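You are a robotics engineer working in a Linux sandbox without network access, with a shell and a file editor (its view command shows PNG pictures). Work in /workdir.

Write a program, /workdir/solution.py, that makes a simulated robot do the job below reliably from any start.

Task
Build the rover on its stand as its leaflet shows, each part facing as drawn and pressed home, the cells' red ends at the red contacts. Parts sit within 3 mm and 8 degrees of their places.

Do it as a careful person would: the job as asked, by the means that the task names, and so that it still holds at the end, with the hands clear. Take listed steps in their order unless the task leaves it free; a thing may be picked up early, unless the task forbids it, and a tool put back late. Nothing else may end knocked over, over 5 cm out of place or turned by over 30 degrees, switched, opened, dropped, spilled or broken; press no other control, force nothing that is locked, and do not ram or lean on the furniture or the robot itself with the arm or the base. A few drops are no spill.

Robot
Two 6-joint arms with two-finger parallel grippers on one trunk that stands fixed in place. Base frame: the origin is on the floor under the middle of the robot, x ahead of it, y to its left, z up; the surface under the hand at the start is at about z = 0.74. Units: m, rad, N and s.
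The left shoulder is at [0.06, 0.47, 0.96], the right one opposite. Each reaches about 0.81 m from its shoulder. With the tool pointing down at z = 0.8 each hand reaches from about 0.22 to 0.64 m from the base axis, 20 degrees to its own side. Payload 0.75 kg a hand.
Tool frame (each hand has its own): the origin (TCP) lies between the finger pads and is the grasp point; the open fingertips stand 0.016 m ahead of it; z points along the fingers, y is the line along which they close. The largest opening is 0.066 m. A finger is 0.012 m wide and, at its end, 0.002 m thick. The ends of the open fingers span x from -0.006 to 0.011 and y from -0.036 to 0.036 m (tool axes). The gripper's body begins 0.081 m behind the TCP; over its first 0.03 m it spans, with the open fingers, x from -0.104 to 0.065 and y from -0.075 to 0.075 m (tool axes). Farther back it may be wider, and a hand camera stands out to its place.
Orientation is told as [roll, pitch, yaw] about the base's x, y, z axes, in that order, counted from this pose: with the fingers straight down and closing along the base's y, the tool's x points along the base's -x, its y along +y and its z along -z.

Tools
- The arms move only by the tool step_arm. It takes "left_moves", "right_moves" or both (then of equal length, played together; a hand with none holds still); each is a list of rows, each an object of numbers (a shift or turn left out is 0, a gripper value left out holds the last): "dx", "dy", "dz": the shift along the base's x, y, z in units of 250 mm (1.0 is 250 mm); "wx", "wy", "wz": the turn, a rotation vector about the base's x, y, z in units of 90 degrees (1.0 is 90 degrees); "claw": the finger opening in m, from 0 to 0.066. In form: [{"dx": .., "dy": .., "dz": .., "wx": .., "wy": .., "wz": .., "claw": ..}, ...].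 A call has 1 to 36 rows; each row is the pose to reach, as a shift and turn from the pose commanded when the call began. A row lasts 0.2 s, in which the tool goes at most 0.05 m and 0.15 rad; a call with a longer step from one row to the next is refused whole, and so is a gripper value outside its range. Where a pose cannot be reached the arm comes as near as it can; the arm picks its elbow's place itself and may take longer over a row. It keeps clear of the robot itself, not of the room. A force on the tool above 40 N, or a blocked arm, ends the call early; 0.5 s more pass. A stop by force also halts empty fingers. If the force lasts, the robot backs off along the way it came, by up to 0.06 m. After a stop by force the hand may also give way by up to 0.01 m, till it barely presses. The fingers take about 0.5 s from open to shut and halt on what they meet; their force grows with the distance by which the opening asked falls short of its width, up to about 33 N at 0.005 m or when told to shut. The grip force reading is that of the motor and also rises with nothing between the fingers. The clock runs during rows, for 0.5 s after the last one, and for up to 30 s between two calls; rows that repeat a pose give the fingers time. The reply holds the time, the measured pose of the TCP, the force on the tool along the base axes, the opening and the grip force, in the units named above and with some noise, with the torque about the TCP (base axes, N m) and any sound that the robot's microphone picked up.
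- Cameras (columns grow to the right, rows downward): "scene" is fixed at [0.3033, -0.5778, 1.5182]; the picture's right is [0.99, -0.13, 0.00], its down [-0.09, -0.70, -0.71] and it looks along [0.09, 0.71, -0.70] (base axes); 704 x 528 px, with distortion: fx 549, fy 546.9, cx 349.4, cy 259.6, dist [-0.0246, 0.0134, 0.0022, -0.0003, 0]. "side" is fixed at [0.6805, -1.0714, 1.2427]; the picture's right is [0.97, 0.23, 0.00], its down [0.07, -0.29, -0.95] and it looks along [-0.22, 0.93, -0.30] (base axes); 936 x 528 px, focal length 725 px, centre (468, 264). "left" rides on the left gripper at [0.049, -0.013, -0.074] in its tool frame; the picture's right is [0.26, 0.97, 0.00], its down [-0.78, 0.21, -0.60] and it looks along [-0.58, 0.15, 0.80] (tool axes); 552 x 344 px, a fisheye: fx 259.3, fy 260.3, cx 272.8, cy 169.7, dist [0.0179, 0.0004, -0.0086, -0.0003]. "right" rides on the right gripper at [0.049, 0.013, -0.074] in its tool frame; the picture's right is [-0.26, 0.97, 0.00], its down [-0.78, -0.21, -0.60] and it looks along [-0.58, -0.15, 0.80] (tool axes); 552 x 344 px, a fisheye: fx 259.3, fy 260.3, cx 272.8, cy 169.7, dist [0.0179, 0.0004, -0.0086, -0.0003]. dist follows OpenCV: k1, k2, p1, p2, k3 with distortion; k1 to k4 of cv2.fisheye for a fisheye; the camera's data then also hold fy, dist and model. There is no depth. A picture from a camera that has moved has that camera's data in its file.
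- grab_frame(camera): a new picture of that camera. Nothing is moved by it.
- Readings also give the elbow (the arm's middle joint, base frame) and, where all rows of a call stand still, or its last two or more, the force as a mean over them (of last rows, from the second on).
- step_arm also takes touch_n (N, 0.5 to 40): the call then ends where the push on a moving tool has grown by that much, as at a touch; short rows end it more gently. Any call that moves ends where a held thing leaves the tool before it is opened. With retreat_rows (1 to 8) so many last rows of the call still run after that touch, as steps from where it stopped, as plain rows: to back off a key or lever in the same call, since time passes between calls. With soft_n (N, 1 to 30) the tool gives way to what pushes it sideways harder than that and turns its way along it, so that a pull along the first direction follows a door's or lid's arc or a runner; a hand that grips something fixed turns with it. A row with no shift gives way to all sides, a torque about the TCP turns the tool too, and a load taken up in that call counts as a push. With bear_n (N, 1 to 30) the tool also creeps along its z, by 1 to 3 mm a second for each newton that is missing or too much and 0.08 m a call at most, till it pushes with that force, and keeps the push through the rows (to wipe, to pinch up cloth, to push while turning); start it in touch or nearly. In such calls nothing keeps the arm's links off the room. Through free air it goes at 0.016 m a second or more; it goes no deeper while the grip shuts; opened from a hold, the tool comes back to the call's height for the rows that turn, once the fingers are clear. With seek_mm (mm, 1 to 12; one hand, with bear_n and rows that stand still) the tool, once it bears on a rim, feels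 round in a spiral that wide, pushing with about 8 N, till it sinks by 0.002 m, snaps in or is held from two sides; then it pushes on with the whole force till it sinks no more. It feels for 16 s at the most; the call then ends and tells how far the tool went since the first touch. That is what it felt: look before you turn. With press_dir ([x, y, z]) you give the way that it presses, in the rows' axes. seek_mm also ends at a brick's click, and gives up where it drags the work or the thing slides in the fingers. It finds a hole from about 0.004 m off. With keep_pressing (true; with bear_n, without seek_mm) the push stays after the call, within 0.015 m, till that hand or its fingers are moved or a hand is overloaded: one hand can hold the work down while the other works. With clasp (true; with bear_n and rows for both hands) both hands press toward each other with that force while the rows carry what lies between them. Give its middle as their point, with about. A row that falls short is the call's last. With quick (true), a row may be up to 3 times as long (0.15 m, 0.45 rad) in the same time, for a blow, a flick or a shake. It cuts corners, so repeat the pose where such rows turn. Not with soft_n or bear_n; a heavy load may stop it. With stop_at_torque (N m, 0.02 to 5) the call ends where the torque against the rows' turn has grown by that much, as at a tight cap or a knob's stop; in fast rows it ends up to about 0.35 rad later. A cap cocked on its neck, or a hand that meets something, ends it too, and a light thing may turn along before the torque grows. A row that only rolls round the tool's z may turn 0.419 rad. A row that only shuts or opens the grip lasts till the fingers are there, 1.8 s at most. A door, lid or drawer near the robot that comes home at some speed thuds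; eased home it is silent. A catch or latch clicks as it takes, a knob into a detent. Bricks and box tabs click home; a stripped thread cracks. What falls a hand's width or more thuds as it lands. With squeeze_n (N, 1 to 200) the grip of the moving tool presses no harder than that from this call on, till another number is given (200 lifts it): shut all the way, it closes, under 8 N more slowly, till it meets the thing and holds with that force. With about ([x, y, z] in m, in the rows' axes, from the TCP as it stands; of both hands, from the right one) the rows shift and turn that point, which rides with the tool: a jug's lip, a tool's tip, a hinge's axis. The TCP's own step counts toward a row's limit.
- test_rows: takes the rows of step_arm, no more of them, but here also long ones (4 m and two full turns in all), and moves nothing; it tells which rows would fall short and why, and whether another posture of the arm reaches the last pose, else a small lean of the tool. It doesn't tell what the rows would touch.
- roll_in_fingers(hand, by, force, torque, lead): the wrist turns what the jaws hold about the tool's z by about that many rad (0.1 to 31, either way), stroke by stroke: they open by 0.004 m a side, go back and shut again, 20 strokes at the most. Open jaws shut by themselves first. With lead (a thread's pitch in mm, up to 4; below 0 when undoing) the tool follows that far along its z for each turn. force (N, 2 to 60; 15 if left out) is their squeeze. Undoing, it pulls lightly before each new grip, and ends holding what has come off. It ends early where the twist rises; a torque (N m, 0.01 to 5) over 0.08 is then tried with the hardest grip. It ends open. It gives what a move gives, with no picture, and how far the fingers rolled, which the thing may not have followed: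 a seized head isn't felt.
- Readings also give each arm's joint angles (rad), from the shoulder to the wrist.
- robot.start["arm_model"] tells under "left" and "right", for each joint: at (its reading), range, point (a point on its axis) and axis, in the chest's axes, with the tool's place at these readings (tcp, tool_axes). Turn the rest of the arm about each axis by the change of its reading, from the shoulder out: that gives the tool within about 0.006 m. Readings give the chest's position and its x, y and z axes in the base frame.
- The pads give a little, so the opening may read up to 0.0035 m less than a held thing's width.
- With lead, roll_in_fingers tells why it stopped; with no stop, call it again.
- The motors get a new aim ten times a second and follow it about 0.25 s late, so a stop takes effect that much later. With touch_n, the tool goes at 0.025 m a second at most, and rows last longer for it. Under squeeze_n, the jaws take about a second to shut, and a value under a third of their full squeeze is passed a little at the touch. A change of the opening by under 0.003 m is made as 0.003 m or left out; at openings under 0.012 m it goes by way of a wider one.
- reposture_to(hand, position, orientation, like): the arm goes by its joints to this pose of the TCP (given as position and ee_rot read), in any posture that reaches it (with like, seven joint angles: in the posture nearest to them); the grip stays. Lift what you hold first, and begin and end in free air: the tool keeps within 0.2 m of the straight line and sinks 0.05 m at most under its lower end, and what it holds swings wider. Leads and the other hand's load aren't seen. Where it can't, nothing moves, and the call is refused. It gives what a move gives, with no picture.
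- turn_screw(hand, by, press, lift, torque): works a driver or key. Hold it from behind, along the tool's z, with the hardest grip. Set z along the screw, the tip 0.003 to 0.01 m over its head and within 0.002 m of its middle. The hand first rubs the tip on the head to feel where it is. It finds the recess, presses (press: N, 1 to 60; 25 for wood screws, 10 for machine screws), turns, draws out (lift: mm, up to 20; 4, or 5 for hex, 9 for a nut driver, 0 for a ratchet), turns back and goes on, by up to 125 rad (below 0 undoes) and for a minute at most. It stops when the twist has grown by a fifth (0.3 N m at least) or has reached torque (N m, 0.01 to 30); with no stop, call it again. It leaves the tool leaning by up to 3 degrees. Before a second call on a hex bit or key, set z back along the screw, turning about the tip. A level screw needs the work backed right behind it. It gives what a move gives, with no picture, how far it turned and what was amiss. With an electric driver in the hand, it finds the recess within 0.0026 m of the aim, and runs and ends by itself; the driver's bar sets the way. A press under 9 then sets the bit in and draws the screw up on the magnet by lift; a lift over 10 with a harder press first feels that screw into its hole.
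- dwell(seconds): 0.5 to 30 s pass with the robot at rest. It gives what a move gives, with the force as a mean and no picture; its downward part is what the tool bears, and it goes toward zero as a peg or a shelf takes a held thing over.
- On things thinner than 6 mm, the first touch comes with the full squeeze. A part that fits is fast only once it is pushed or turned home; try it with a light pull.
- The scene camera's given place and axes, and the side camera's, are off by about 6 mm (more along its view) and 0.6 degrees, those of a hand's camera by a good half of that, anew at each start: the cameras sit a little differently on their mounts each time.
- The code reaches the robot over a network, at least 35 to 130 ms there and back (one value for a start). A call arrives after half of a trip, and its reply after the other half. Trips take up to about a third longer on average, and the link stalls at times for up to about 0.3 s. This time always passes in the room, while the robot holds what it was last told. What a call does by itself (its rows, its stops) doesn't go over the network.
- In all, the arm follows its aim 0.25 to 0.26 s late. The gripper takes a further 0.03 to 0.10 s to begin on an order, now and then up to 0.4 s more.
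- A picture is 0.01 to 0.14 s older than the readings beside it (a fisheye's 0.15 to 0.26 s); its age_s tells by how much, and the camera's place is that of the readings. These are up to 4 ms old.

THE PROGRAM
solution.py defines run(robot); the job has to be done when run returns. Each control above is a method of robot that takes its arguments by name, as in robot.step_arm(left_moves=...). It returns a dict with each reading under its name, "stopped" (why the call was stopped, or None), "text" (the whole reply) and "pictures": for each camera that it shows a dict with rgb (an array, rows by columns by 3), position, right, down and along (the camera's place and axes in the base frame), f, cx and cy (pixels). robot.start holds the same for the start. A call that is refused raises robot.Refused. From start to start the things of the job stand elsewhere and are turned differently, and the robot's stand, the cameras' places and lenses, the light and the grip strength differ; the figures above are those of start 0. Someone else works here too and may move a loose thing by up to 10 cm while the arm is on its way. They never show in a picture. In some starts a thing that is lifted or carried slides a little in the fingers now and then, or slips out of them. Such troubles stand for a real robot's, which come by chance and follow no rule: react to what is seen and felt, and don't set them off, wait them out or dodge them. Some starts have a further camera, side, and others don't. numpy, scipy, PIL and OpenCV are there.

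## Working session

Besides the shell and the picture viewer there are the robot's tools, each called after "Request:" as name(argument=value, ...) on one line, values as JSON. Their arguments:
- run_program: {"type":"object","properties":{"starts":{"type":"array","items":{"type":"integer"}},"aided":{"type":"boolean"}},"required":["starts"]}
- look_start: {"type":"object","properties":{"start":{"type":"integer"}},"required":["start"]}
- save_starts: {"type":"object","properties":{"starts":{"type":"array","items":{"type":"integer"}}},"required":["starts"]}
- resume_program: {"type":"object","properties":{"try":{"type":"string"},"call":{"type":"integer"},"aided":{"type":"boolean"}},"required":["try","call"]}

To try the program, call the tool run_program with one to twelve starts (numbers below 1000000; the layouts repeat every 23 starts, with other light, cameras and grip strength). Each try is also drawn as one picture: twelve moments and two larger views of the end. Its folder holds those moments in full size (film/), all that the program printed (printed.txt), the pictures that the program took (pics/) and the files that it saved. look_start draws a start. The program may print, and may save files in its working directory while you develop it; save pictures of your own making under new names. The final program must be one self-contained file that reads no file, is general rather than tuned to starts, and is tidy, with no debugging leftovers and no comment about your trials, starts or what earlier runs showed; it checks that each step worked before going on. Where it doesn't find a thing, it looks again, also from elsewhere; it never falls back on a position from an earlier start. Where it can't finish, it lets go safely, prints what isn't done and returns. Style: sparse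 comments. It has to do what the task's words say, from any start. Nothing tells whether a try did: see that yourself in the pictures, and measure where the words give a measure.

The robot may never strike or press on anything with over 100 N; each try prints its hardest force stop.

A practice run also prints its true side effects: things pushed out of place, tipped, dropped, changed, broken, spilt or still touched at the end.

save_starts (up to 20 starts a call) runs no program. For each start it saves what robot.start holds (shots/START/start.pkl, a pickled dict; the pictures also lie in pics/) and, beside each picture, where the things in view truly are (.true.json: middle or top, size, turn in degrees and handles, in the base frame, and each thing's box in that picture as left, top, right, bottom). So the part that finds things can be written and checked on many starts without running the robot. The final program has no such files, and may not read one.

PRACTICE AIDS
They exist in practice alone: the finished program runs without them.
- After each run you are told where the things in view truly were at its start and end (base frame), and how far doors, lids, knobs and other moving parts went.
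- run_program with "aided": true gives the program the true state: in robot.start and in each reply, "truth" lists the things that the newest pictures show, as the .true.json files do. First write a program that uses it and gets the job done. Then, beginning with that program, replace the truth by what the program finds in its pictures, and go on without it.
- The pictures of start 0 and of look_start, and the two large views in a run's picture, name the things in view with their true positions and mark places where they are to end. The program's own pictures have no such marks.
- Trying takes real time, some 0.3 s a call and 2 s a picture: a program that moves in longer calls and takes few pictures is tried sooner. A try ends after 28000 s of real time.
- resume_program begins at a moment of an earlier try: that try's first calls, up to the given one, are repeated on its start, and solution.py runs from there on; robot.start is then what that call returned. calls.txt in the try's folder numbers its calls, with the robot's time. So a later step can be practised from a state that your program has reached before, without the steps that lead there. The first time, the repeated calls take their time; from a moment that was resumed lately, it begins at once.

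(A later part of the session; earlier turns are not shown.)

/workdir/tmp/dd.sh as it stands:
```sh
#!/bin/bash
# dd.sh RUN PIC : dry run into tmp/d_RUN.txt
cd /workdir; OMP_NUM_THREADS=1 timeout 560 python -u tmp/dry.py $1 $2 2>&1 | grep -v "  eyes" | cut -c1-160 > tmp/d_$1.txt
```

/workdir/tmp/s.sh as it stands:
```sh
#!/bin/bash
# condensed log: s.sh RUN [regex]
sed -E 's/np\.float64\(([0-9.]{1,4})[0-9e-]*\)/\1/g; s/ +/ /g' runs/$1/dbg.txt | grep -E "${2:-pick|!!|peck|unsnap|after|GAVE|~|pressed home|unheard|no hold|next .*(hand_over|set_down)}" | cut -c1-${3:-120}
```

```bash
cd /workdir; cat src/j_build.py
```

```text
# ---------------------------------------------------------------- handling parts

class OutOfReach(Trouble):
    """No hand can get its fingers round a part."""


STEPS, SETBACKS, NEAR, FAR, STICKS = 26, 12, 648, 675, ("mast", "bumper")


class Handler(Finder):
    """Picks parts up, regrasps them and sets them down."""

    @staticmethod
    def held(part):
        return part.holder.tool @ part.grip

    @staticmethod
    def pinch(arm, part, G):
        arm.grip(0, 12 if part.kind.edgewise(G) else 200)

    def close_on(self, arm, part, seen, G, width, skew=(0, 0)):
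        """From the standoff: moves the fingers round a part seen at this pose and shuts them; gives the grip."""
        T = skewed(seen @ G, skew)
        if not arm.glide(T @ pose((0, 0, -15)), 0.3) or arm.creep(T, PAD, T[:3, 2], 7) > 2.5 + self.leeway:
            raise Trouble(f"the fingers can't get round the {part.name}")
        error = between(pose(PAD), inv(G) @ inv(seen) @ arm.tool @ pose(PAD)) * (1, 0, 1, 0, 1, 0)
        least = max(0.9 * width - 2.5, 0.15)
        if any(skew):
            arm.grip(0, 12)
        if not any(skew) or least < arm.gap < width + 6:
            self.pinch(arm, part, G)
        dbg("closed", part.name, error[[0, 2]], "gap %.1f of %.1f" % (arm.gap, width), arm.reading("grasp_force"))
        if not least < arm.gap < width + 3.5:
            raise Trouble(f"the {part.name} isn't between the fingers")
        return inv(G @ nudged(pose(PAD), error) @ pose(-PAD))

    def let_go(self, arm, T):
        """Opens the fingers as far as there is room, leaving their part at pose T, and draws the hand back."""
        part, opening = arm.load, arm.gap + np.array([16, 12, 9, 6.0])
        arm.load = part.holder = None
        roomy = clearance(self.obstacles(part), *hand_at(np.array([arm.tool] * 4), opening, arm.side)) > 1
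        part.T = T
        arm.grip(opening[roomy.argmax() if roomy.any() else -1])
        self.withdraw(arm)

    def withdraw(self, arm):
        tool = arm.tool
        ways = [STANDOFF * unit(k * EZ - tool[:3, 2]) for k in (0, 0.4, 1, 3)]
        rooms = [self.room(arm, np.array([arm.joints(shifted(tool, way * k)) for k in (0.25, 0.5, 1)])).min()
                 if np.isfinite(arm.strain(shifted(tool, way)[None])[1][0]) else -np.inf for way in ways]
        arm.glide(shifted(tool, ways[np.argmax(np.minimum(rooms, 1) - np.arange(4) * 0.3)]), 0.2)

    def way_out(self, arm):
        """The way to lift what a hand has just taken: straight up, unless something hangs over it."""
        tool = arm.tool
        ways = [30 * unit(EZ - k * tool[:3, 2] * (1, 1, 0)) for k in (0, 1, 4)]
        rooms = [self.room(arm, np.array([arm.joints(shifted(tool, way * k)) for k in (0.5, 1)])).min() for way in ways]
        return ways[np.argmax(np.minimum(rooms, 0) - np.arange(3))]

    def fetch(self, plan, lift=None):
        """Picks a part up from where it was just examined."""
        part = plan.part
        seen, part.T = part.T, shifted(part.T, -self.sunk(part) * EZ)
        for cost, arm, G, width, skew in plan.picks()[:10]:
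            self.park(self.other(arm))
            T, opening = skewed(part.T @ G, skew), width + OPEN + 0.3 * np.abs(skew).sum()
            route = self.route(arm, arm.joints(T @ BACK), opening)
            dbg("pick", part.name, arm.name, "cost %.1f" % cost, skew, width, G[:3, 2], apply(G, PAD), "sunk %.1f" % (seen - part.T)[2, 3], "" if route else "NO ROUTE")
            if route:
                break
        else:
            raise OutOfReach(f"the {part.name} can't be reached")
        try:
            if not arm.follow(route, claw=opening):
                raise Trouble("the arm was stopped on its way")
            seen, score = self.match(part, seen, [self.look(arm, part)], (2, 2, 1), (2, 2, 4))
            if score < FAINTEST:
                raise Trouble(f"the {part.name} isn't where it was seen")
            part.taken(arm, self.close_on(arm, part, seen, G, width, skew), width, score)
        except Trouble:
            arm.shunned.append(T)
            arm.grip(opening)
            self.withdraw(arm)
            raise
        arm.glide(shifted(arm.tool, self.way_out(arm) if lift is None else lift), 0.2)
        try:
            self.check_grip(arm)
        except Missing:
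            arm.shunned.append(T)
            raise

    def check_grip(self, arm, witness=None):
        """Looks at how the part sits in the fingers, with the other hand's camera too if that is the witness."""
        part = arm.load
        pictures = [self.look(hand, part) for hand in (witness, arm) if hand]
        pictures, tool = [p for p in pictures[:-1] if p.sighted] + pictures[-1:], arm.tool
        alone, T = len(pictures) == 1, tool @ shifted(part.grip, -apply(part.grip, part.pinched) * EY)
        seen, score = self.match(part, T, pictures, (2, 0.5, 1.5) if alone else 2.5, (2, 6, 2) if alone else (3, 6, 3), tool[:3, :3])
        if score < 0.6 * part.likeness or not alone:
            wider = self.match(part, T, pictures, (6, 1.5, 6), (6, 25, 6), tool[:3, :3])
            seen, score = wider if wider[1] > score + 0.1 else (seen, score)
        dbg("grip" if alone else "watch", part.name, "%.2f" % score, "gap %.1f" % arm.gap, ang(between(part.grip @ pose(part.kind.tip), inv(tool) @ seen @ pose(part.kind.tip))), "BLIND" * bool(witness and alone))
        if arm.gap < 0.6 and (part.width > 3 or score < FAINTEST):
            part.T = T
            arm.load = part.holder = None
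            raise Missing(part, "has slipped out")
        if score > 0.1:
            part.grip, part.likeness = inv(tool) @ seen, score if alone else part.likeness

    def carry(self, arm, T):
        """Brings the held part to a pose."""
        self.travel(arm, arm.joints(T @ inv(arm.load.grip)), pace=0.7)
        self.check_grip(arm)

    def hand_over(self, giver, T, G, width):
        part, taker = giver.load, self.other(giver)
        self.carry(giver, T)
        self.travel(taker, taker.joints(self.held(part) @ G @ BACK), width + OPEN)
        seen, score = self.match(part, self.held(part), [self.look(taker, part)], 2, 2)
        try:
            if score < FAINTEST:
                raise Trouble(f"the {taker.name} hand can't make out the {part.name}")
            grip = self.close_on(taker, part, seen, G, width)
            giver.grip(part.width + OPEN)
            if giver.gap < part.width + OPEN / 2:
                self.pinch(giver, part, inv(part.grip))
                raise Trouble("the fingers are in each other's way")
        except Trouble:
            taker.grip(width + OPEN)
            taker.glide(taker.tool @ BACK, 0.3)
            raise
        giver.load = None
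        part.taken(taker, grip, width, score)
        giver.glide(giver.tool @ BACK, 0.2)
        giver.glide(giver.tool @ BACK)
        self.park(giver)
        self.check_grip(taker)

    def set_down(self, arm, T):
        part = arm.load
        self.carry(arm, shifted(T, 30 * EZ))
        arm.glide(shifted(T, 8 * EZ) @ inv(part.grip), 0.3)
        arm.creep(shifted(T, -1.5 * EZ) @ inv(part.grip), apply(part.grip, part.shape.middle), -EZ)
        self.let_go(arm, self.held(part))

    def put_aside(self, arm, passing=False):
        """Lays a part down within easy reach; with passing, by way of the other hand where that is better."""
        part = arm.load
        plan, G = Plan(self, part), inv(part.grip)
        self.park(self.other(arm))
        costs, Ts = plan.lay_downs(arm, G, part.width)
        least = costs.min(initial=DETOUR)
        for cost, *rest in plan.meetings(arm, G, part.width)[:1] if passing and least > HANDOVER else ():
            if cost < least:
                self.hand_over(arm, *rest)
                return self.put_aside(self.other(arm))
        if not len(costs):
            costs, Ts = plan.lay_downs(arm, G, part.width, False)
        dbg("aside", part.name, arm.name, costs[:1], apply(Ts[0], part.shape.middle) if len(Ts) else "BACK")
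        if not len(costs) and not arm.reaches(part.T @ G):
            raise Trouble(f"no place to leave the {part.name}")
        self.set_down(arm, Ts[0] if len(costs) else part.T)

    def forward(self, plan, finish):
        """Finishes a plan with the grasp that holds the part, or has it grasped anew where that is the better way."""
        part = plan.part
        arm, G = part.holder, inv(part.grip)
        if not -4 < arm.gap - part.width < 0.6 + self.leeway:
            self.put_aside(arm)
            raise Trouble(f"the {part.name} sat askew in the fingers")
        direct = plan.ending(arm, G[None], np.array([part.width]), 1.5)[0]
        ways = [(direct.min(), finish, [plan.goals[direct.argmin()]])]
        if direct.min() > RELAY:
            for regrasps in (1, 2, 3):
                ways += [(cost, self.hand_over, rest) for cost, *rest in plan.meetings(arm, G, part.width)[:1]]
                ways += [(cost, self.set_down, rest) for cost, *rest in plan.relays(arm, G, part.width)[:1]]
                if min(way[0] for way in ways) < (regrasps + 1) * HANDOVER + 2 or regrasps == 3:
                    break
                plan.sweep({arm: plan.grasps.costs for arm in self.arms})
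        cost, action, arguments = min(ways, key=lambda way: way[0])
        dbg("next", part.name, arm.name, [(getattr(way[1], "__name__", "finish"), round(float(way[0]), 1)) for way in ways])
        if np.isinf(cost):
            return self.put_aside(arm)
        self.park(self.other(arm))
        return action(arm, *arguments)

    def persist(self, name, step, near=(0, 0, 0)):
        """Repeats a step on a loose part until it succeeds, with a little less room to spare after each setback."""
        setbacks, fumbles, shaken, reason = 0, 0, False, f"the {name} isn't in place"
        for arm in self.arms:
            arm.shunned = []
        for _ in range(STEPS):
            spare, self.leeway = [part for part in self.parts if part.name == name and not part.seat], min(setbacks / 2, 2)
            part = min(spare, key=lambda part: -1 if part.holder else np.inf if part.T is None else length(part.middle - near))
            if part.T is None:
                self.search(spare)
                continue
            try:
                for arm in self.arms:
                    if arm.load and shaken:
                        self.check_grip(arm)
                    if arm.load and (arm.load is not part or fumbles > 1):
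                        self.put_aside(arm, not fumbles)
                fumbles, shaken = fumbles if part.holder else 0, False
                if step(part):
                    return
            except Missing as trouble:
                dbg("!!", trouble)
                spot, trouble.part.T, reason = trouble.part.middle, None, trouble
                self.survey(spot)
            except Trouble as trouble:
                dbg("!!", trouble)
                setbacks, fumbles, shaken, reason = setbacks + 1, fumbles + 1, True, trouble
                if part.seat:
                    return
                if setbacks == SETBACKS:
                    break
                if setbacks == SETBACKS // 2 and not any(arm.load for arm in self.arms) and name not in RACKED:
                    # What can't be taken time after time may only look like the part.
                    part.dismissed, part.T = [(part.shape, part.T)], None
                    self.survey()
        raise Trouble(reason)

    # ------------------------------------------------------------ parts that lie too far away

    def stroke(self, arm, goal):
        """Feels for the mat with the end of the held part and draws it along just above."""
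        (start, way), stick = goal, arm.load
        self.carry(arm, shifted(start, 35 * EZ))
        T, feet = start @ inv(stick.grip), apply(start, stick.kind.corners)
        foot = apply(inv(T), feet[feet[:, 2].argmin()])
        height = min(cast(self.bodies(), corner + EZ, -EZ[None])[0][0] - 1 for corner in feet)
        if not arm.glide(shifted(T, 10 * EZ), 0.3):
            raise Trouble("the arm was stopped on its way")
        arm.creep(shifted(T, -(height + 4) * EZ), foot, -EZ)
        arm.ease(foot, -EZ)
        T = shifted(arm.tool, (height + 1.5) * EZ)
        dbg("stroke", stick.name, arm.name, way, "height %.1f" % apply(arm.tool, foot)[2])
        drawn = arm.glide(T, 0.1) and arm.glide(shifted(T, way + STROKE_GAP * unit(way)), 0.12)
        arm.glide(shifted(arm.tool, 35 * EZ - 5 * unit(way)), 0.2)
        return way if drawn else way / 2

    def raking(self, part):
        """The best plan for pushing a part toward the robot with a long one."""
        plans = [(DETOUR, None)]
        sticks = [other for other in self.parts if other.name in STICKS and other.T is not None and not other.seat and other is not part]
        for stick in [stick for stick in sticks if stick.holder] or sticks:
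            with contextlib.suppress(Trouble):
                plan = Raking(self, stick, part)
                plans.append((0 if stick.holder else min((way[0] for way in plan.picks()), default=np.inf), plan))
        dbg("rake", part.name, part.middle, [(plan and plan.part.name, round(float(cost), 1)) for cost, plan in plans])
        plan = min(plans, key=lambda pair: pair[0])[1]
        if not plan:
            raise Trouble(f"the {part.name} can't be reached")
        return plan

    def rake(self, part):
        def stroke(arm, goal):
            part.T = shifted(part.T, self.stroke(arm, goal))
            return True

        def step(stick):
            if stick.holder:
                return self.forward(plan, stroke)
            self.examine(stick)
            self.fetch(plan)

        for _ in range(3):
            plan = self.raking(part)
            self.persist(plan.part.name, step)
            self.examine(part)
            if self.remoteness(part.middle) < FAR:
                break

    def obtain(self, plan):
        """Picks a part up, or rakes it in where no hand gets to it."""
        try:
            self.fetch(plan)
        except OutOfReach:
            if self.remoteness(plan.part.middle) < FAR and self.leeway < 1.5:
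                raise
            self.rake(plan.part)

    def bring_near(self, part):
        """Takes a part one step toward a place within easy reach; True once it lies there."""
        if part.holder:
            self.put_aside(part.holder, self.leeway < 2)
            return True
        if self.remoteness(part.middle) < NEAR:
            return True
        self.examine(part)
        self.obtain(Plan(self, part))


# ---------------------------------------------------------------- building

# Steps of push and of the rubbing force across it, in newtons.
FEELING = (6, 0), (7, 1.5), (7, 2.5), (7, 2.5), (8, 3.5)
PRESSING = (13, 0), (19, 0), (24, 0), (28, 0), (28, 2), (31, 0), (30, 3)
HOLDING = 9


class Builder(Handler):
    """Sets the parts in and presses them home."""

    def place(self, seat, like, height=0.0):
        return shifted(self.rover @ seat.T @ like, -height * seat.push)

    def touch(self, arm, spots, costs, way, avoid=None):
        """Sets the fingertips on the best of these spots; gives the point of the tool that touches."""
        Ts, tips, costs = touches(arm, spots, costs, way, self.obstacles(), avoid)
        for T, tip, cost in zip(Ts[:40:4], tips[::4], costs[::4]):
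            route = self.route(arm, arm.joints(shifted(T, -30 * way)), 0)
            if route and arm.follow(route, claw=0):
                self.look(arm)
                dbg("touch", arm.name, apply(T, tip), T[:3, 2], "cost %.1f" % cost, "gap %.1f" % arm.gap)
                if arm.glide(shifted(T, -8 * way), 0.3):
                    arm.creep(shifted(T, 5 * way), tip, way, 5)
                    return tip
        raise Trouble(f"the {arm.name} hand finds no way to press")

    @staticmethod
    def lift_off(arm, point, way):
        """Takes the fingertips off again, standing them more upright where they cling."""
        arm.ease(point, way)
        begin = arm.tool @ pose(point)
        for turn in (0, 12, 24):
            T = nudged(begin, np.r_[0, 0, 0, unit(np.cross(begin[:3, 2], way)) * turn * DEG]) @ pose(-point)
            if turn:
                arm.glide(T, 0.2)
            arm.glide(shifted(T, -9 * way), 0.1)
            dbg("  lift", arm.name, turn, "%.1f" % apart(T, arm.tool)[0], arm.force)
            if apart(T, arm.tool)[0] > 6 or arm.force @ way < 4:
                break
        arm.glide(shifted(arm.tool, -22 * way), 0.2)

    def swept(self, arm, seat):
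        """Spheres that fill the room which an arm takes as it works at a seat."""
        tools = [shifted(arm.tool, k * seat.push) for k in (-20, 0, seat.depth + 12)]
        centres, radii = self.bulk(arm, np.array([arm.joints(T) for T in tools]))
        return centres.reshape(-1, 3), np.tile(radii, len(tools))

    @contextlib.contextmanager
    def steadied(self, worker, seat):
        """Holds the chassis down with the other hand where a push could tip it; tells whether a push is safe."""
        arm, tip = self.other(worker), None
        if seat.overhangs:
            spots = apply(self.rover, np.c_[RESTS, np.full(len(RESTS), 200)])
            spots[:, 2] -= [cast(self.bodies(), spot + (0, 2, 0), -EZ[None])[0][0] for spot in spots]
            with contextlib.suppress(Trouble):
                tip = self.touch(arm, spots, (130 / (spots[:, 0] - STAND_END)) ** 2, -EZ, self.swept(worker, seat))
                for _ in range(2):
                    arm.bear(HOLDING, tip, -EZ)
            dbg("hold" if tip is not None else "no hold")
        yield tip is not None or not seat.overhangs
        if tip is not None:
            self.lift_off(arm, tip, -EZ)

    def watch(self, arm, seat, eyes):
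        """Looks at the held part from a second side too, another one than the last of these eyes."""
        part, helper = arm.load, self.other(arm)
        marks = apply(self.held(part), np.vstack([part.skin[:6], [part.kind.tip] * 3]))
        with contextlib.suppress(Trouble):
            self.go_to_view(helper, marks, 160 + part.shape.radius / 3, elevation=35, but=[part],
                            unlike=[(arm.tool @ arm.mount)[:3, 3]] + eyes[-1:], avoid=self.swept(arm, seat))
            eyes.append((helper.tool @ helper.mount)[:3, 3])
            dbg("  eyes", length(eyes[-1] - marks.mean(0)), np.degrees(np.arccos(unit(eyes[-1] - marks.mean(0)) @ unit((arm.tool @ arm.mount)[:3, 3] - marks.mean(0)))))
        self.check_grip(arm, helper)

    def line_up(self, arm, seat, like, eyes):
        """Holds the part just off its socket."""
        part = arm.load
        for again in (False, True, True):
            if not arm.glide(self.place(seat, like, seat.depth + 10) @ inv(part.grip), 0.2):
                raise Trouble("the arm was stopped on its way")
            grip = part.grip
            if again:
                self.check_grip(arm, self.other(arm))
            else:
                self.watch(arm, seat, eyes)
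            if (np.array(part.kind.gap(grip, part.grip)) < (2.5, 2.5 * DEG)).all():
                break
        dbg("  facing %.1f" % part.facing) if part.name == "mast" else 0
        if abs(arm.gap - part.width) > 4:
            raise Trouble(f"the {part.name} has turned in the fingers")
        if part.facing < -0.5:
            part.grip, part.pinched, part.facing = part.grip @ ABOUT_FACE, apply(ABOUT_FACE, part.pinched), -part.facing
            arm.glide(shifted(arm.tool, -25 * seat.push), 0.2)
            raise Trouble(f"the {part.name} faces the wrong way")
        if not arm.reaches(self.place(seat, like, -2) @ inv(part.grip)):
            arm.shunned.append(arm.tool)
            raise Trouble(f"the {part.name} doesn't reach its seat as it is held")

    def drive(self, arm, seat, goal, firmly):
        """Feels for the socket and, once the part stands in it, presses it in."""
        part, snaps, way = arm.load, self.link.snaps, seat.push
        point, target = apply(part.grip, part.kind.tip), apply(goal, part.kind.tip)

        def errors():
            error = target - apply(arm.tool, point)
            dbg("  feel", -error, "push %.1f" % arm.push(way), arm.force)
            return error @ way, error - (error @ way) * way

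        arm.creep(goal @ inv(part.grip), point, way, seat.depth)
        left, aside = errors()
        for force, rub in FEELING:
            if left < seat.inside or length(aside) > 5 or self.link.snaps > snaps:
                break
            firmly &= arm.bear(force, point, way, rub, unit(aside) * np.clip(1.5 * length(aside) - 0.8, 0, 2.5))
            left, aside = errors()
        if firmly and left < seat.inside + 1.4 and length(aside) < 3.5:
            self.press(arm, point, way, left, snaps)
        arm.ease(point, way)

    def press(self, arm, point, way, travel, snaps):
        """Pushes ever harder until a part has snapped home since that count, or gives way where it shouldn't."""
        begin, self.link.jolted = apply(arm.tool, point), True
        for force, rub in PRESSING:
            moved = apply(arm.tool, point) - begin
            if self.link.snaps > snaps or length(np.cross(moved, way)) > 5 or moved @ way > travel + 3 + 0.2 * arm.push(way):
                break
            if not arm.bear(force, point, way, rub):
                break
            dbg("  press", apply(arm.tool, point) - begin, "push %.1f" % arm.push(way), arm.force, self.link.snaps - snaps)

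    def perched(self, part, seat, T):
        """Whether a part at pose T stands in its socket."""
        goal = self.place(seat, pose())
        error = apply(T, part.kind.tip) - apply(goal, part.kind.tip)
        return (part.kind.gap(T, goal)[1] < 8 * DEG and length(np.cross(error, seat.push)) < 2.2
                and -3 < -error @ seat.push < seat.inside + 0.5)

    def settle(self, part, seat):
        part.seat, part.T = seat, self.place(seat, pose())

    def insert(self, seat, arm, like):
        """Sets the held part in its socket and lets go once it has snapped home or stands there safely."""
        part, snaps, eyes = arm.load, self.link.snaps, []
        part.pressed = 0
        self.carry(arm, self.place(seat, like, seat.depth + 25))
        for attempt in range(3):
            self.line_up(arm, seat, like, eyes)
            dbg("peck", part.name, attempt)
            astray = 0.5 * attempt * unit(np.cross(seat.push, RANDOM.normal(size=3)))
            with self.steadied(arm, seat) as safe:
                self.drive(arm, seat, shifted(self.place(seat, like), astray), safe)
            if self.link.snaps <= snaps:
                self.watch(arm, seat, eyes)
                dbg("unsnapped", part.name, ang(between(self.place(seat, like) @ pose(part.kind.tip), self.held(part) @ pose(part.kind.tip))))
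            if self.link.snaps > snaps or self.perched(part, seat, self.held(part)):
                self.let_go(arm, self.held(part))
                if self.link.snaps > snaps:
                    self.settle(part, seat)
                self.look(arm)
                dbg_after(self, arm, part, seat, like)
                return
            arm.glide(shifted(arm.tool, -(seat.depth + 5) * seat.push), 0.1)
        arm.shunned.append(self.place(seat, like) @ inv(part.grip))
        raise Trouble(f"the {part.name} doesn't go in")

    def press_home(self, part, seat):
        """Presses a part that stands in its socket home with the fingertips."""
        goal, snaps = self.place(seat, pose()), self.link.snaps
        height = (apply(goal, part.kind.tip) - apply(part.T, part.kind.tip)) @ seat.push
        spots, costs = apply(goal, seat.tops) - height * seat.push, np.zeros(len(seat.tops))
        arm = min(self.arms, key=lambda arm: touches(arm, spots, costs, seat.push, self.obstacles())[2].min(initial=99)
                  + unsteadiness(self.other(arm), seat))
        self.park(self.other(arm))
        tip = self.touch(arm, spots, costs, seat.push)
        arm.shunned.append(arm.tool)
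        with self.steadied(arm, seat) as safe:
            if safe:
                self.press(arm, tip, seat.push, max(height, 0) + 1, snaps)
                part.pressed += 1
            arm.ease(tip, seat.push)
        self.lift_off(arm, tip, seat.push)
        if self.link.snaps > snaps:
            self.settle(part, seat)
        self.look(arm)
        dbg("pressed home", part.name, bool(part.seat), "%.1f" % height)

    def advance(self, seat, part):
        """Takes a part one step toward its seat; True once it is home."""
        if part.holder:
            self.forward(Seating(self, part, seat), functools.partial(self.insert, seat))
            return bool(part.seat)
        self.examine(part)
        shift, turn = part.kind.gap(part.T, self.place(seat, pose()))
        dbg("lies", part.name, "%.1f %.1f" % (shift, turn / DEG), part.pressed)
        if not self.perched(part, seat, part.T):
            self.obtain(Seating(self, part, seat))
        elif part.pressed < 3:
            self.press_home(part, seat)
        elif shift < 2 and turn < 4 * DEG:
            self.settle(part, seat)
        else:
            self.fetch(Seating(self, part, seat), -(seat.depth + 12) * seat.push)
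        return bool(part.seat)

    def fill(self, seat):
        # What follows the bumper has to come near while the bumper is still loose and can rake it in.
        for name in ("mast", "range sensor") if seat.name == "bumper" else ("mast",) if seat is SEATS[0] else ():
            with contextlib.suppress(Trouble):
                self.persist(name, self.bring_near)
        self.persist(seat.name, functools.partial(self.advance, seat), seat.T[:3, 3])

    def finish(self):
        """Lays down whatever is still held and takes the hands away."""
        for arm in sorted(self.arms, key=lambda arm: bool(arm.load)):
            with contextlib.suppress(Trouble):
                if arm.load:
                    self.put_aside(arm)
            with contextlib.suppress(Trouble):
                self.park(arm)


def run(robot):
    builder = Builder(robot, [Part(seat.name) for seat in SEATS])
    try:
        builder.survey(pictures=builder.set_up())
        for seat in SEATS:
            builder.fill(seat)
    except Trouble as trouble:
        print(f"Not finished: {trouble}. Not in place:", ", ".join(part.name for part in builder.parts if not part.seat))
    builder.finish()
```

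```bash
cd /workdir; time tmp/dd.sh 028_start124 19; tail -30 tmp/d_028_start124.txt; grep -cE "Traceback|Error" tmp/d_028_start124.txt
```

```text
 646 stroke mast left [  0. 130.   0.] height -4.0
 655 aside mast left [0.5] [ 13.3 112.8   9. ]
 672 pick bumper left cost 8.5 (0, 0) 12.0 [ 1.  -0.3  0. ] [-3. 38. 14.] sunk -1.3 
 686 next bumper left [('finish', inf), ('hand_over', 8.9)]
 720 next bumper right [('finish', 0.1)]
 732 touch left [ 74.    0.  101.5] [ 0.1 -0.7 -0.7] cost 2.7 gap 0.0
 741 hold
 751   lift left 0 12.1 [0. 0. 0.]
 759 pick range sensor left cost 13.7 (0, 12) 10.0 [-1.   0.   0.3] [3.5 0.  4.5] sunk 0.0 
 777 next range sensor left [('finish', inf), ('hand_over', 8.0)]
 807 next range sensor right [('finish', 0.2)]
 817 touch left [ 74.    0.  101.5] [-0.1 -0.9 -0.5] cost 3.2 gap 0.0
 826 hold
 839   lift left 0 11.7 [0. 0. 0.]
 847 pick mast left cost 7.6 (0, 0) 34.0 [-1.   0.  -0.3] [ 0.  0. 93.] sunk -1.2 
 867 next mast left [('finish', inf), ('hand_over', 8.9)]
 896 next mast right [('finish', 0.9)]
 911   facing 0.0
 928 pick wheel left cost 7.3 (0, 0) 20.0 [ 0.3  0.  -1. ] [-5.4  0.  20.3] sunk 0.4 
 947 next wheel left [('finish', inf), ('hand_over', 8.2)]
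 981 next wheel right [('finish', 0.4)]
1010 pick wheel left cost 6.7 (0, 0) 55.4 [ 0.  -0.7 -0.7] [0. 0. 0.] sunk 0.4 
1024 next wheel left [('finish', inf), ('hand_over', 8.1), ('set_down', 7.1)]
1044 pick wheel right cost 0.6 (0, 0) 55.4 [-0.4 -0.9  0.2] [0. 0. 0.] sunk -1.2 
1060 next wheel right [('finish', 0.4)]
1091 pick wheel left cost 1.2 (0, 0) 55.4 [ 0.  -0.7 -0.7] [0. 0. 0.] sunk 0.4 
1107 next wheel left [('finish', 0.9)]
1134 pick wheel left cost 1.0 (0, 0) 55.4 [ 0.  -0.9 -0.5] [0. 0. 0.] sunk 0.4 
1151 next wheel left [('finish', 0.4)]
cpu 90.75234413146973 t 1172.800000000001
0
real	1m32.740s
user	1m29.774s
sys	0m1.760s
```

```bash
cd /workdir; tmp/s.sh 028_start118 'next|pick|rake|stroke|!!|aside' 170 | head -70
```

```text
 108 c44 p19 rake mast [188.3 -0.4 9.1] [(None, 25.0), ('bumper', 21.3)]
 117 c48 p21 pick bumper right cost 21.4 (0, 0) 12.0 [ 0. -0.7 -0.7] [ 0. -18.5 14. ] sunk -0.5 
 135 c61 p23 next bumper right [('stroke', inf), ('hand_over', 22.2), ('hand_over', 22.1), ('hand_over', 22.2)]
 180 c80 p26 next bumper left [('stroke', inf), ('hand_over', 28.0), ('set_down', 21.2), ('hand_over', 28.1), ('set_down', 21.7), ('hand_over', 28.0), ('set_down', 21.2)]
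 210 c91 p29 pick bumper left cost 14.9 (0, 0) 12.0 [-0.7 0.7 0. ] [ 4.7 -44.7 14. ] sunk -0.4 
 228 c105 p31 next bumper left [('stroke', inf), ('hand_over', 28.1), ('set_down', 21.4), ('hand_over', 28.1), ('set_down', 21.9), ('hand_over', 28.1), ('set_down', 21.5)
 262 c116 p34 pick bumper left cost 14.9 (0, 0) 12.0 [-0.7 0.7 0. ] [ 4.7 -44.7 14. ] sunk -1.4 
 278 c128 p36 next bumper left [('stroke', inf), ('hand_over', 28.1), ('set_down', 23.0), ('hand_over', 28.0), ('set_down', 23.5), ('hand_over', 28.1), ('set_down', 23.0)
 306 c139 p39 pick bumper left cost 14.9 (0, 0) 12.0 [-0.7 0.7 0. ] [ 4.7 -44.7 14. ] sunk -1.8 
 322 c151 p41 next bumper left [('stroke', inf), ('hand_over', 28.1), ('set_down', 23.5), ('hand_over', 28.0), ('set_down', 22.4), ('hand_over', 28.1), ('set_down', 23.0)
 351 c164 p44 pick bumper left cost 14.9 (0, 0) 12.0 [ 0.7 -0.7 0. ] [-4.7 44.7 14. ] sunk -0.4 
 368 c176 p46 next bumper left [('stroke', inf), ('hand_over', 28.0), ('set_down', 23.2), ('hand_over', 28.0), ('set_down', 23.9), ('hand_over', 28.1), ('set_down', 24.2)
 395 c187 p49 pick bumper left cost 14.9 (0, 0) 12.0 [ 0.7 -0.7 0. ] [-4.7 44.7 14. ] sunk -1.1 
 412 c199 p51 next bumper left [('stroke', inf), ('hand_over', 28.2), ('set_down', 23.0), ('hand_over', 28.0), ('set_down', 23.3), ('hand_over', 28.2), ('set_down', 23.2)
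 438 c211 p54 pick bumper left cost 14.9 (0, 0) 12.0 [-0.7 0.7 0. ] [ 4.7 -44.7 14. ] sunk -1.1 
 459 c227 p56 next bumper left [('stroke', inf), ('hand_over', 28.1), ('set_down', 21.6), ('hand_over', 28.1), ('set_down', 22.1), ('hand_over', 28.0), ('set_down', 21.8)
 489 c238 p59 pick bumper left cost 14.9 (0, 0) 12.0 [-0.7 0.7 0. ] [ 4.7 -44.7 14. ] sunk -3.3 
 505 c250 p61 next bumper left [('stroke', inf), ('hand_over', 28.2), ('set_down', 21.1), ('hand_over', 28.0), ('set_down', 21.3), ('hand_over', 28.1), ('set_down', 20.9)
 532 c261 p64 pick bumper left cost 14.9 (0, 0) 12.0 [-0.7 0.7 0. ] [ 4.7 -44.7 14. ] sunk -0.8 
 549 c274 p66 next bumper left [('stroke', inf), ('hand_over', 28.2), ('set_down', 23.3), ('hand_over', 28.0), ('set_down', 23.6), ('hand_over', 28.2), ('set_down', 23.3)
 577 c286 p69 pick bumper left cost 15.0 (0, 0) 12.0 [ 0.7 -0.7 0. ] [-4.7 44.7 14. ] sunk 0.2 
 592 c298 p71 next bumper left [('stroke', inf), ('hand_over', 28.0), ('hand_over', 28.0), ('hand_over', 28.0)]
 633 c317 p74 next bumper right [('stroke', inf), ('hand_over', 22.0), ('hand_over', 22.0), ('hand_over', 22.0)]
 668 c335 p77 next bumper left [('stroke', 12.8), ('hand_over', 28.2), ('set_down', 21.1)]
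 690 c346 p78 stroke bumper left [-25.9 96.6 0. ] height 1.2
 728 c359 p81 !! the mast isn't where it was seen
 743 c366 p84 aside bumper left [2.3] [-129.6 297.1 6. ]
 769 c376 p87 pick mast left cost 1.5 (0, 0) 34.0 [-0.9 0. -0.5] [ 6. 0. 93.] sunk -0.6 
 787 c390 p89 aside mast left [0.4] [-116.9 -63.8 9. ]
 821 c410 p92 pick cell left cost 2.1 (0, 0) 18.0 [ 0.5 -0.3 -0.8] [-1.7 0.9 12. ] sunk -0.4 
 841 c423 p94 next cell left [('finish', 0.6)]
 881 c451 p102 pick cell left cost 2.4 (0, 0) 18.0 [0.9 0. 0.5] [-3.1 -0. 7.2] sunk 1.1 
 897 c464 p104 next cell left [('finish', 0.6)]
 938 c494 p112 pick fuse right cost 17.4 (0, 0) 19.0 [-1. 0. 0.] [ 3.6 0. 15. ] sunk 1.1 
 958 c506 p114 next fuse right [('finish', inf), ('set_down', 17.1)]
 999 c527 p117 pick fuse left cost 10.6 (0, 0) 20.0 [ 1. -0. 0.] [-3.6 0. 10. ] sunk 0.1 
1015 c539 p119 next fuse left [('finish', inf), ('hand_over', 8.9)]
1047 c559 p122 next fuse right [('finish', 1.0)]
1175 c627 p135 !! the fuse doesn't go in
1175 c628 p136 next fuse right [('finish', 4.2)]
1313 c725 p154 pick lamp right cost 0.4 (0, 0) 14.0 [-0. 0. -1.] [ 0. 0. 15.2] sunk 0.4 
1332 c739 p156 next lamp right [('finish', 0.2)]
1373 c767 p164 pick lamp right cost 0.5 (0, 0) 14.0 [-0.2 0.1 -1. ] [-0. 0. 17.] sunk -0.3 
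1390 c778 p166 next lamp right [('finish', 0.1)]
1432 c805 p174 pick computer left cost 2.5 (0, 0) 9.2 [ 0. -0.3 -1. ] [-27. 0.6 7.9] sunk 0.3 
1452 c818 p176 next computer left [('finish', 1.8)]
1501 c848 p184 pick heat sink left cost 3.2 (-15, 0) 20.0 [-0. -0.5 -0.9] [ 0. 0. 13.] sunk 0.5 
1518 c860 p186 next heat sink left [('finish', 0.4)]
1556 c884 p194 pick motor board right cost 9.8 (0, 0) 40.0 [-1. 0. 0.3] [9. 0. 8.3] sunk 0.5 
1573 c896 p196 next motor board right [('finish', inf), ('hand_over', 9.9)]
1604 c915 p199 next motor board left [('finish', 0.6)]
1646 c944 p207 pick scanner left cost 1.1 (0, 0) 42.0 [ 0.3 -0.4 -0.9] [ 0. 0. 27.] sunk 0.8 
1659 c949 p208 !! the scanner isn't where it was seen
1673 c956 p211 !! the scanner isn't where it was seen
1694 c966 p216 pick scanner left cost 1.0 (0, 0) 42.0 [ 0. 0.5 -0.9] [ 0. 0. 27.] sunk 0.9 
1712 c978 p218 next scanner left [('finish', 0.9)]
1753 c1006 p226 pick range sensor right cost 0.7 (0, 0) 45.0 [-0.9 0. 0.5] [ 0. 0. 21.5] sunk 0.5 
1770 c1019 p228 aside range sensor right [0.] [-113.9 -141.8 7.4]
1804 c1033 p231 pick bumper left cost 8.5 (0, 0) 12.0 [ 1. -0.3 0. ] [-3. 33. 14.] sunk 0.2 
1821 c1047 p233 next bumper left [('finish', inf), ('hand_over', 8.8)]
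1864 c1070 p236 next bumper right [('finish', 0.9)]
1930 c1116 p245 pick range sensor right cost 8.3 (0, 0) 10.0 [-1. 0. 0.3] [2.3 0. 4.8] sunk 0.6 
1953 c1131 p246 !! the range sensor isn't between the fingers
1959 c1135 p248 pick range sensor right cost 8.3 (0, 0) 10.0 [-0.9 0. 0.5] [2.1 0. 4.2] sunk 0.4 
1981 c1149 p250 next range sensor right [('finish', inf), ('hand_over', 7.8)]
2015 c1168 p253 next range sensor left [('finish', 0.2)]
2090 c1214 p262 pick mast right cost 8.1 (0, 0) 34.0 [-0.9 0. -0.5] [ 0. 0. 93.] sunk 0.3 
2106 c1226 p264 next mast right [('finish', inf), ('hand_over', 9.1)]
2142 c1245 p267 next mast left [('finish', 1.1)]
2190 c1274 p275 pick wheel left cost 7.3 (0, 0) 20.0 [-1. 0. 0.] [21. 0. 0.] sunk 0.4 
```

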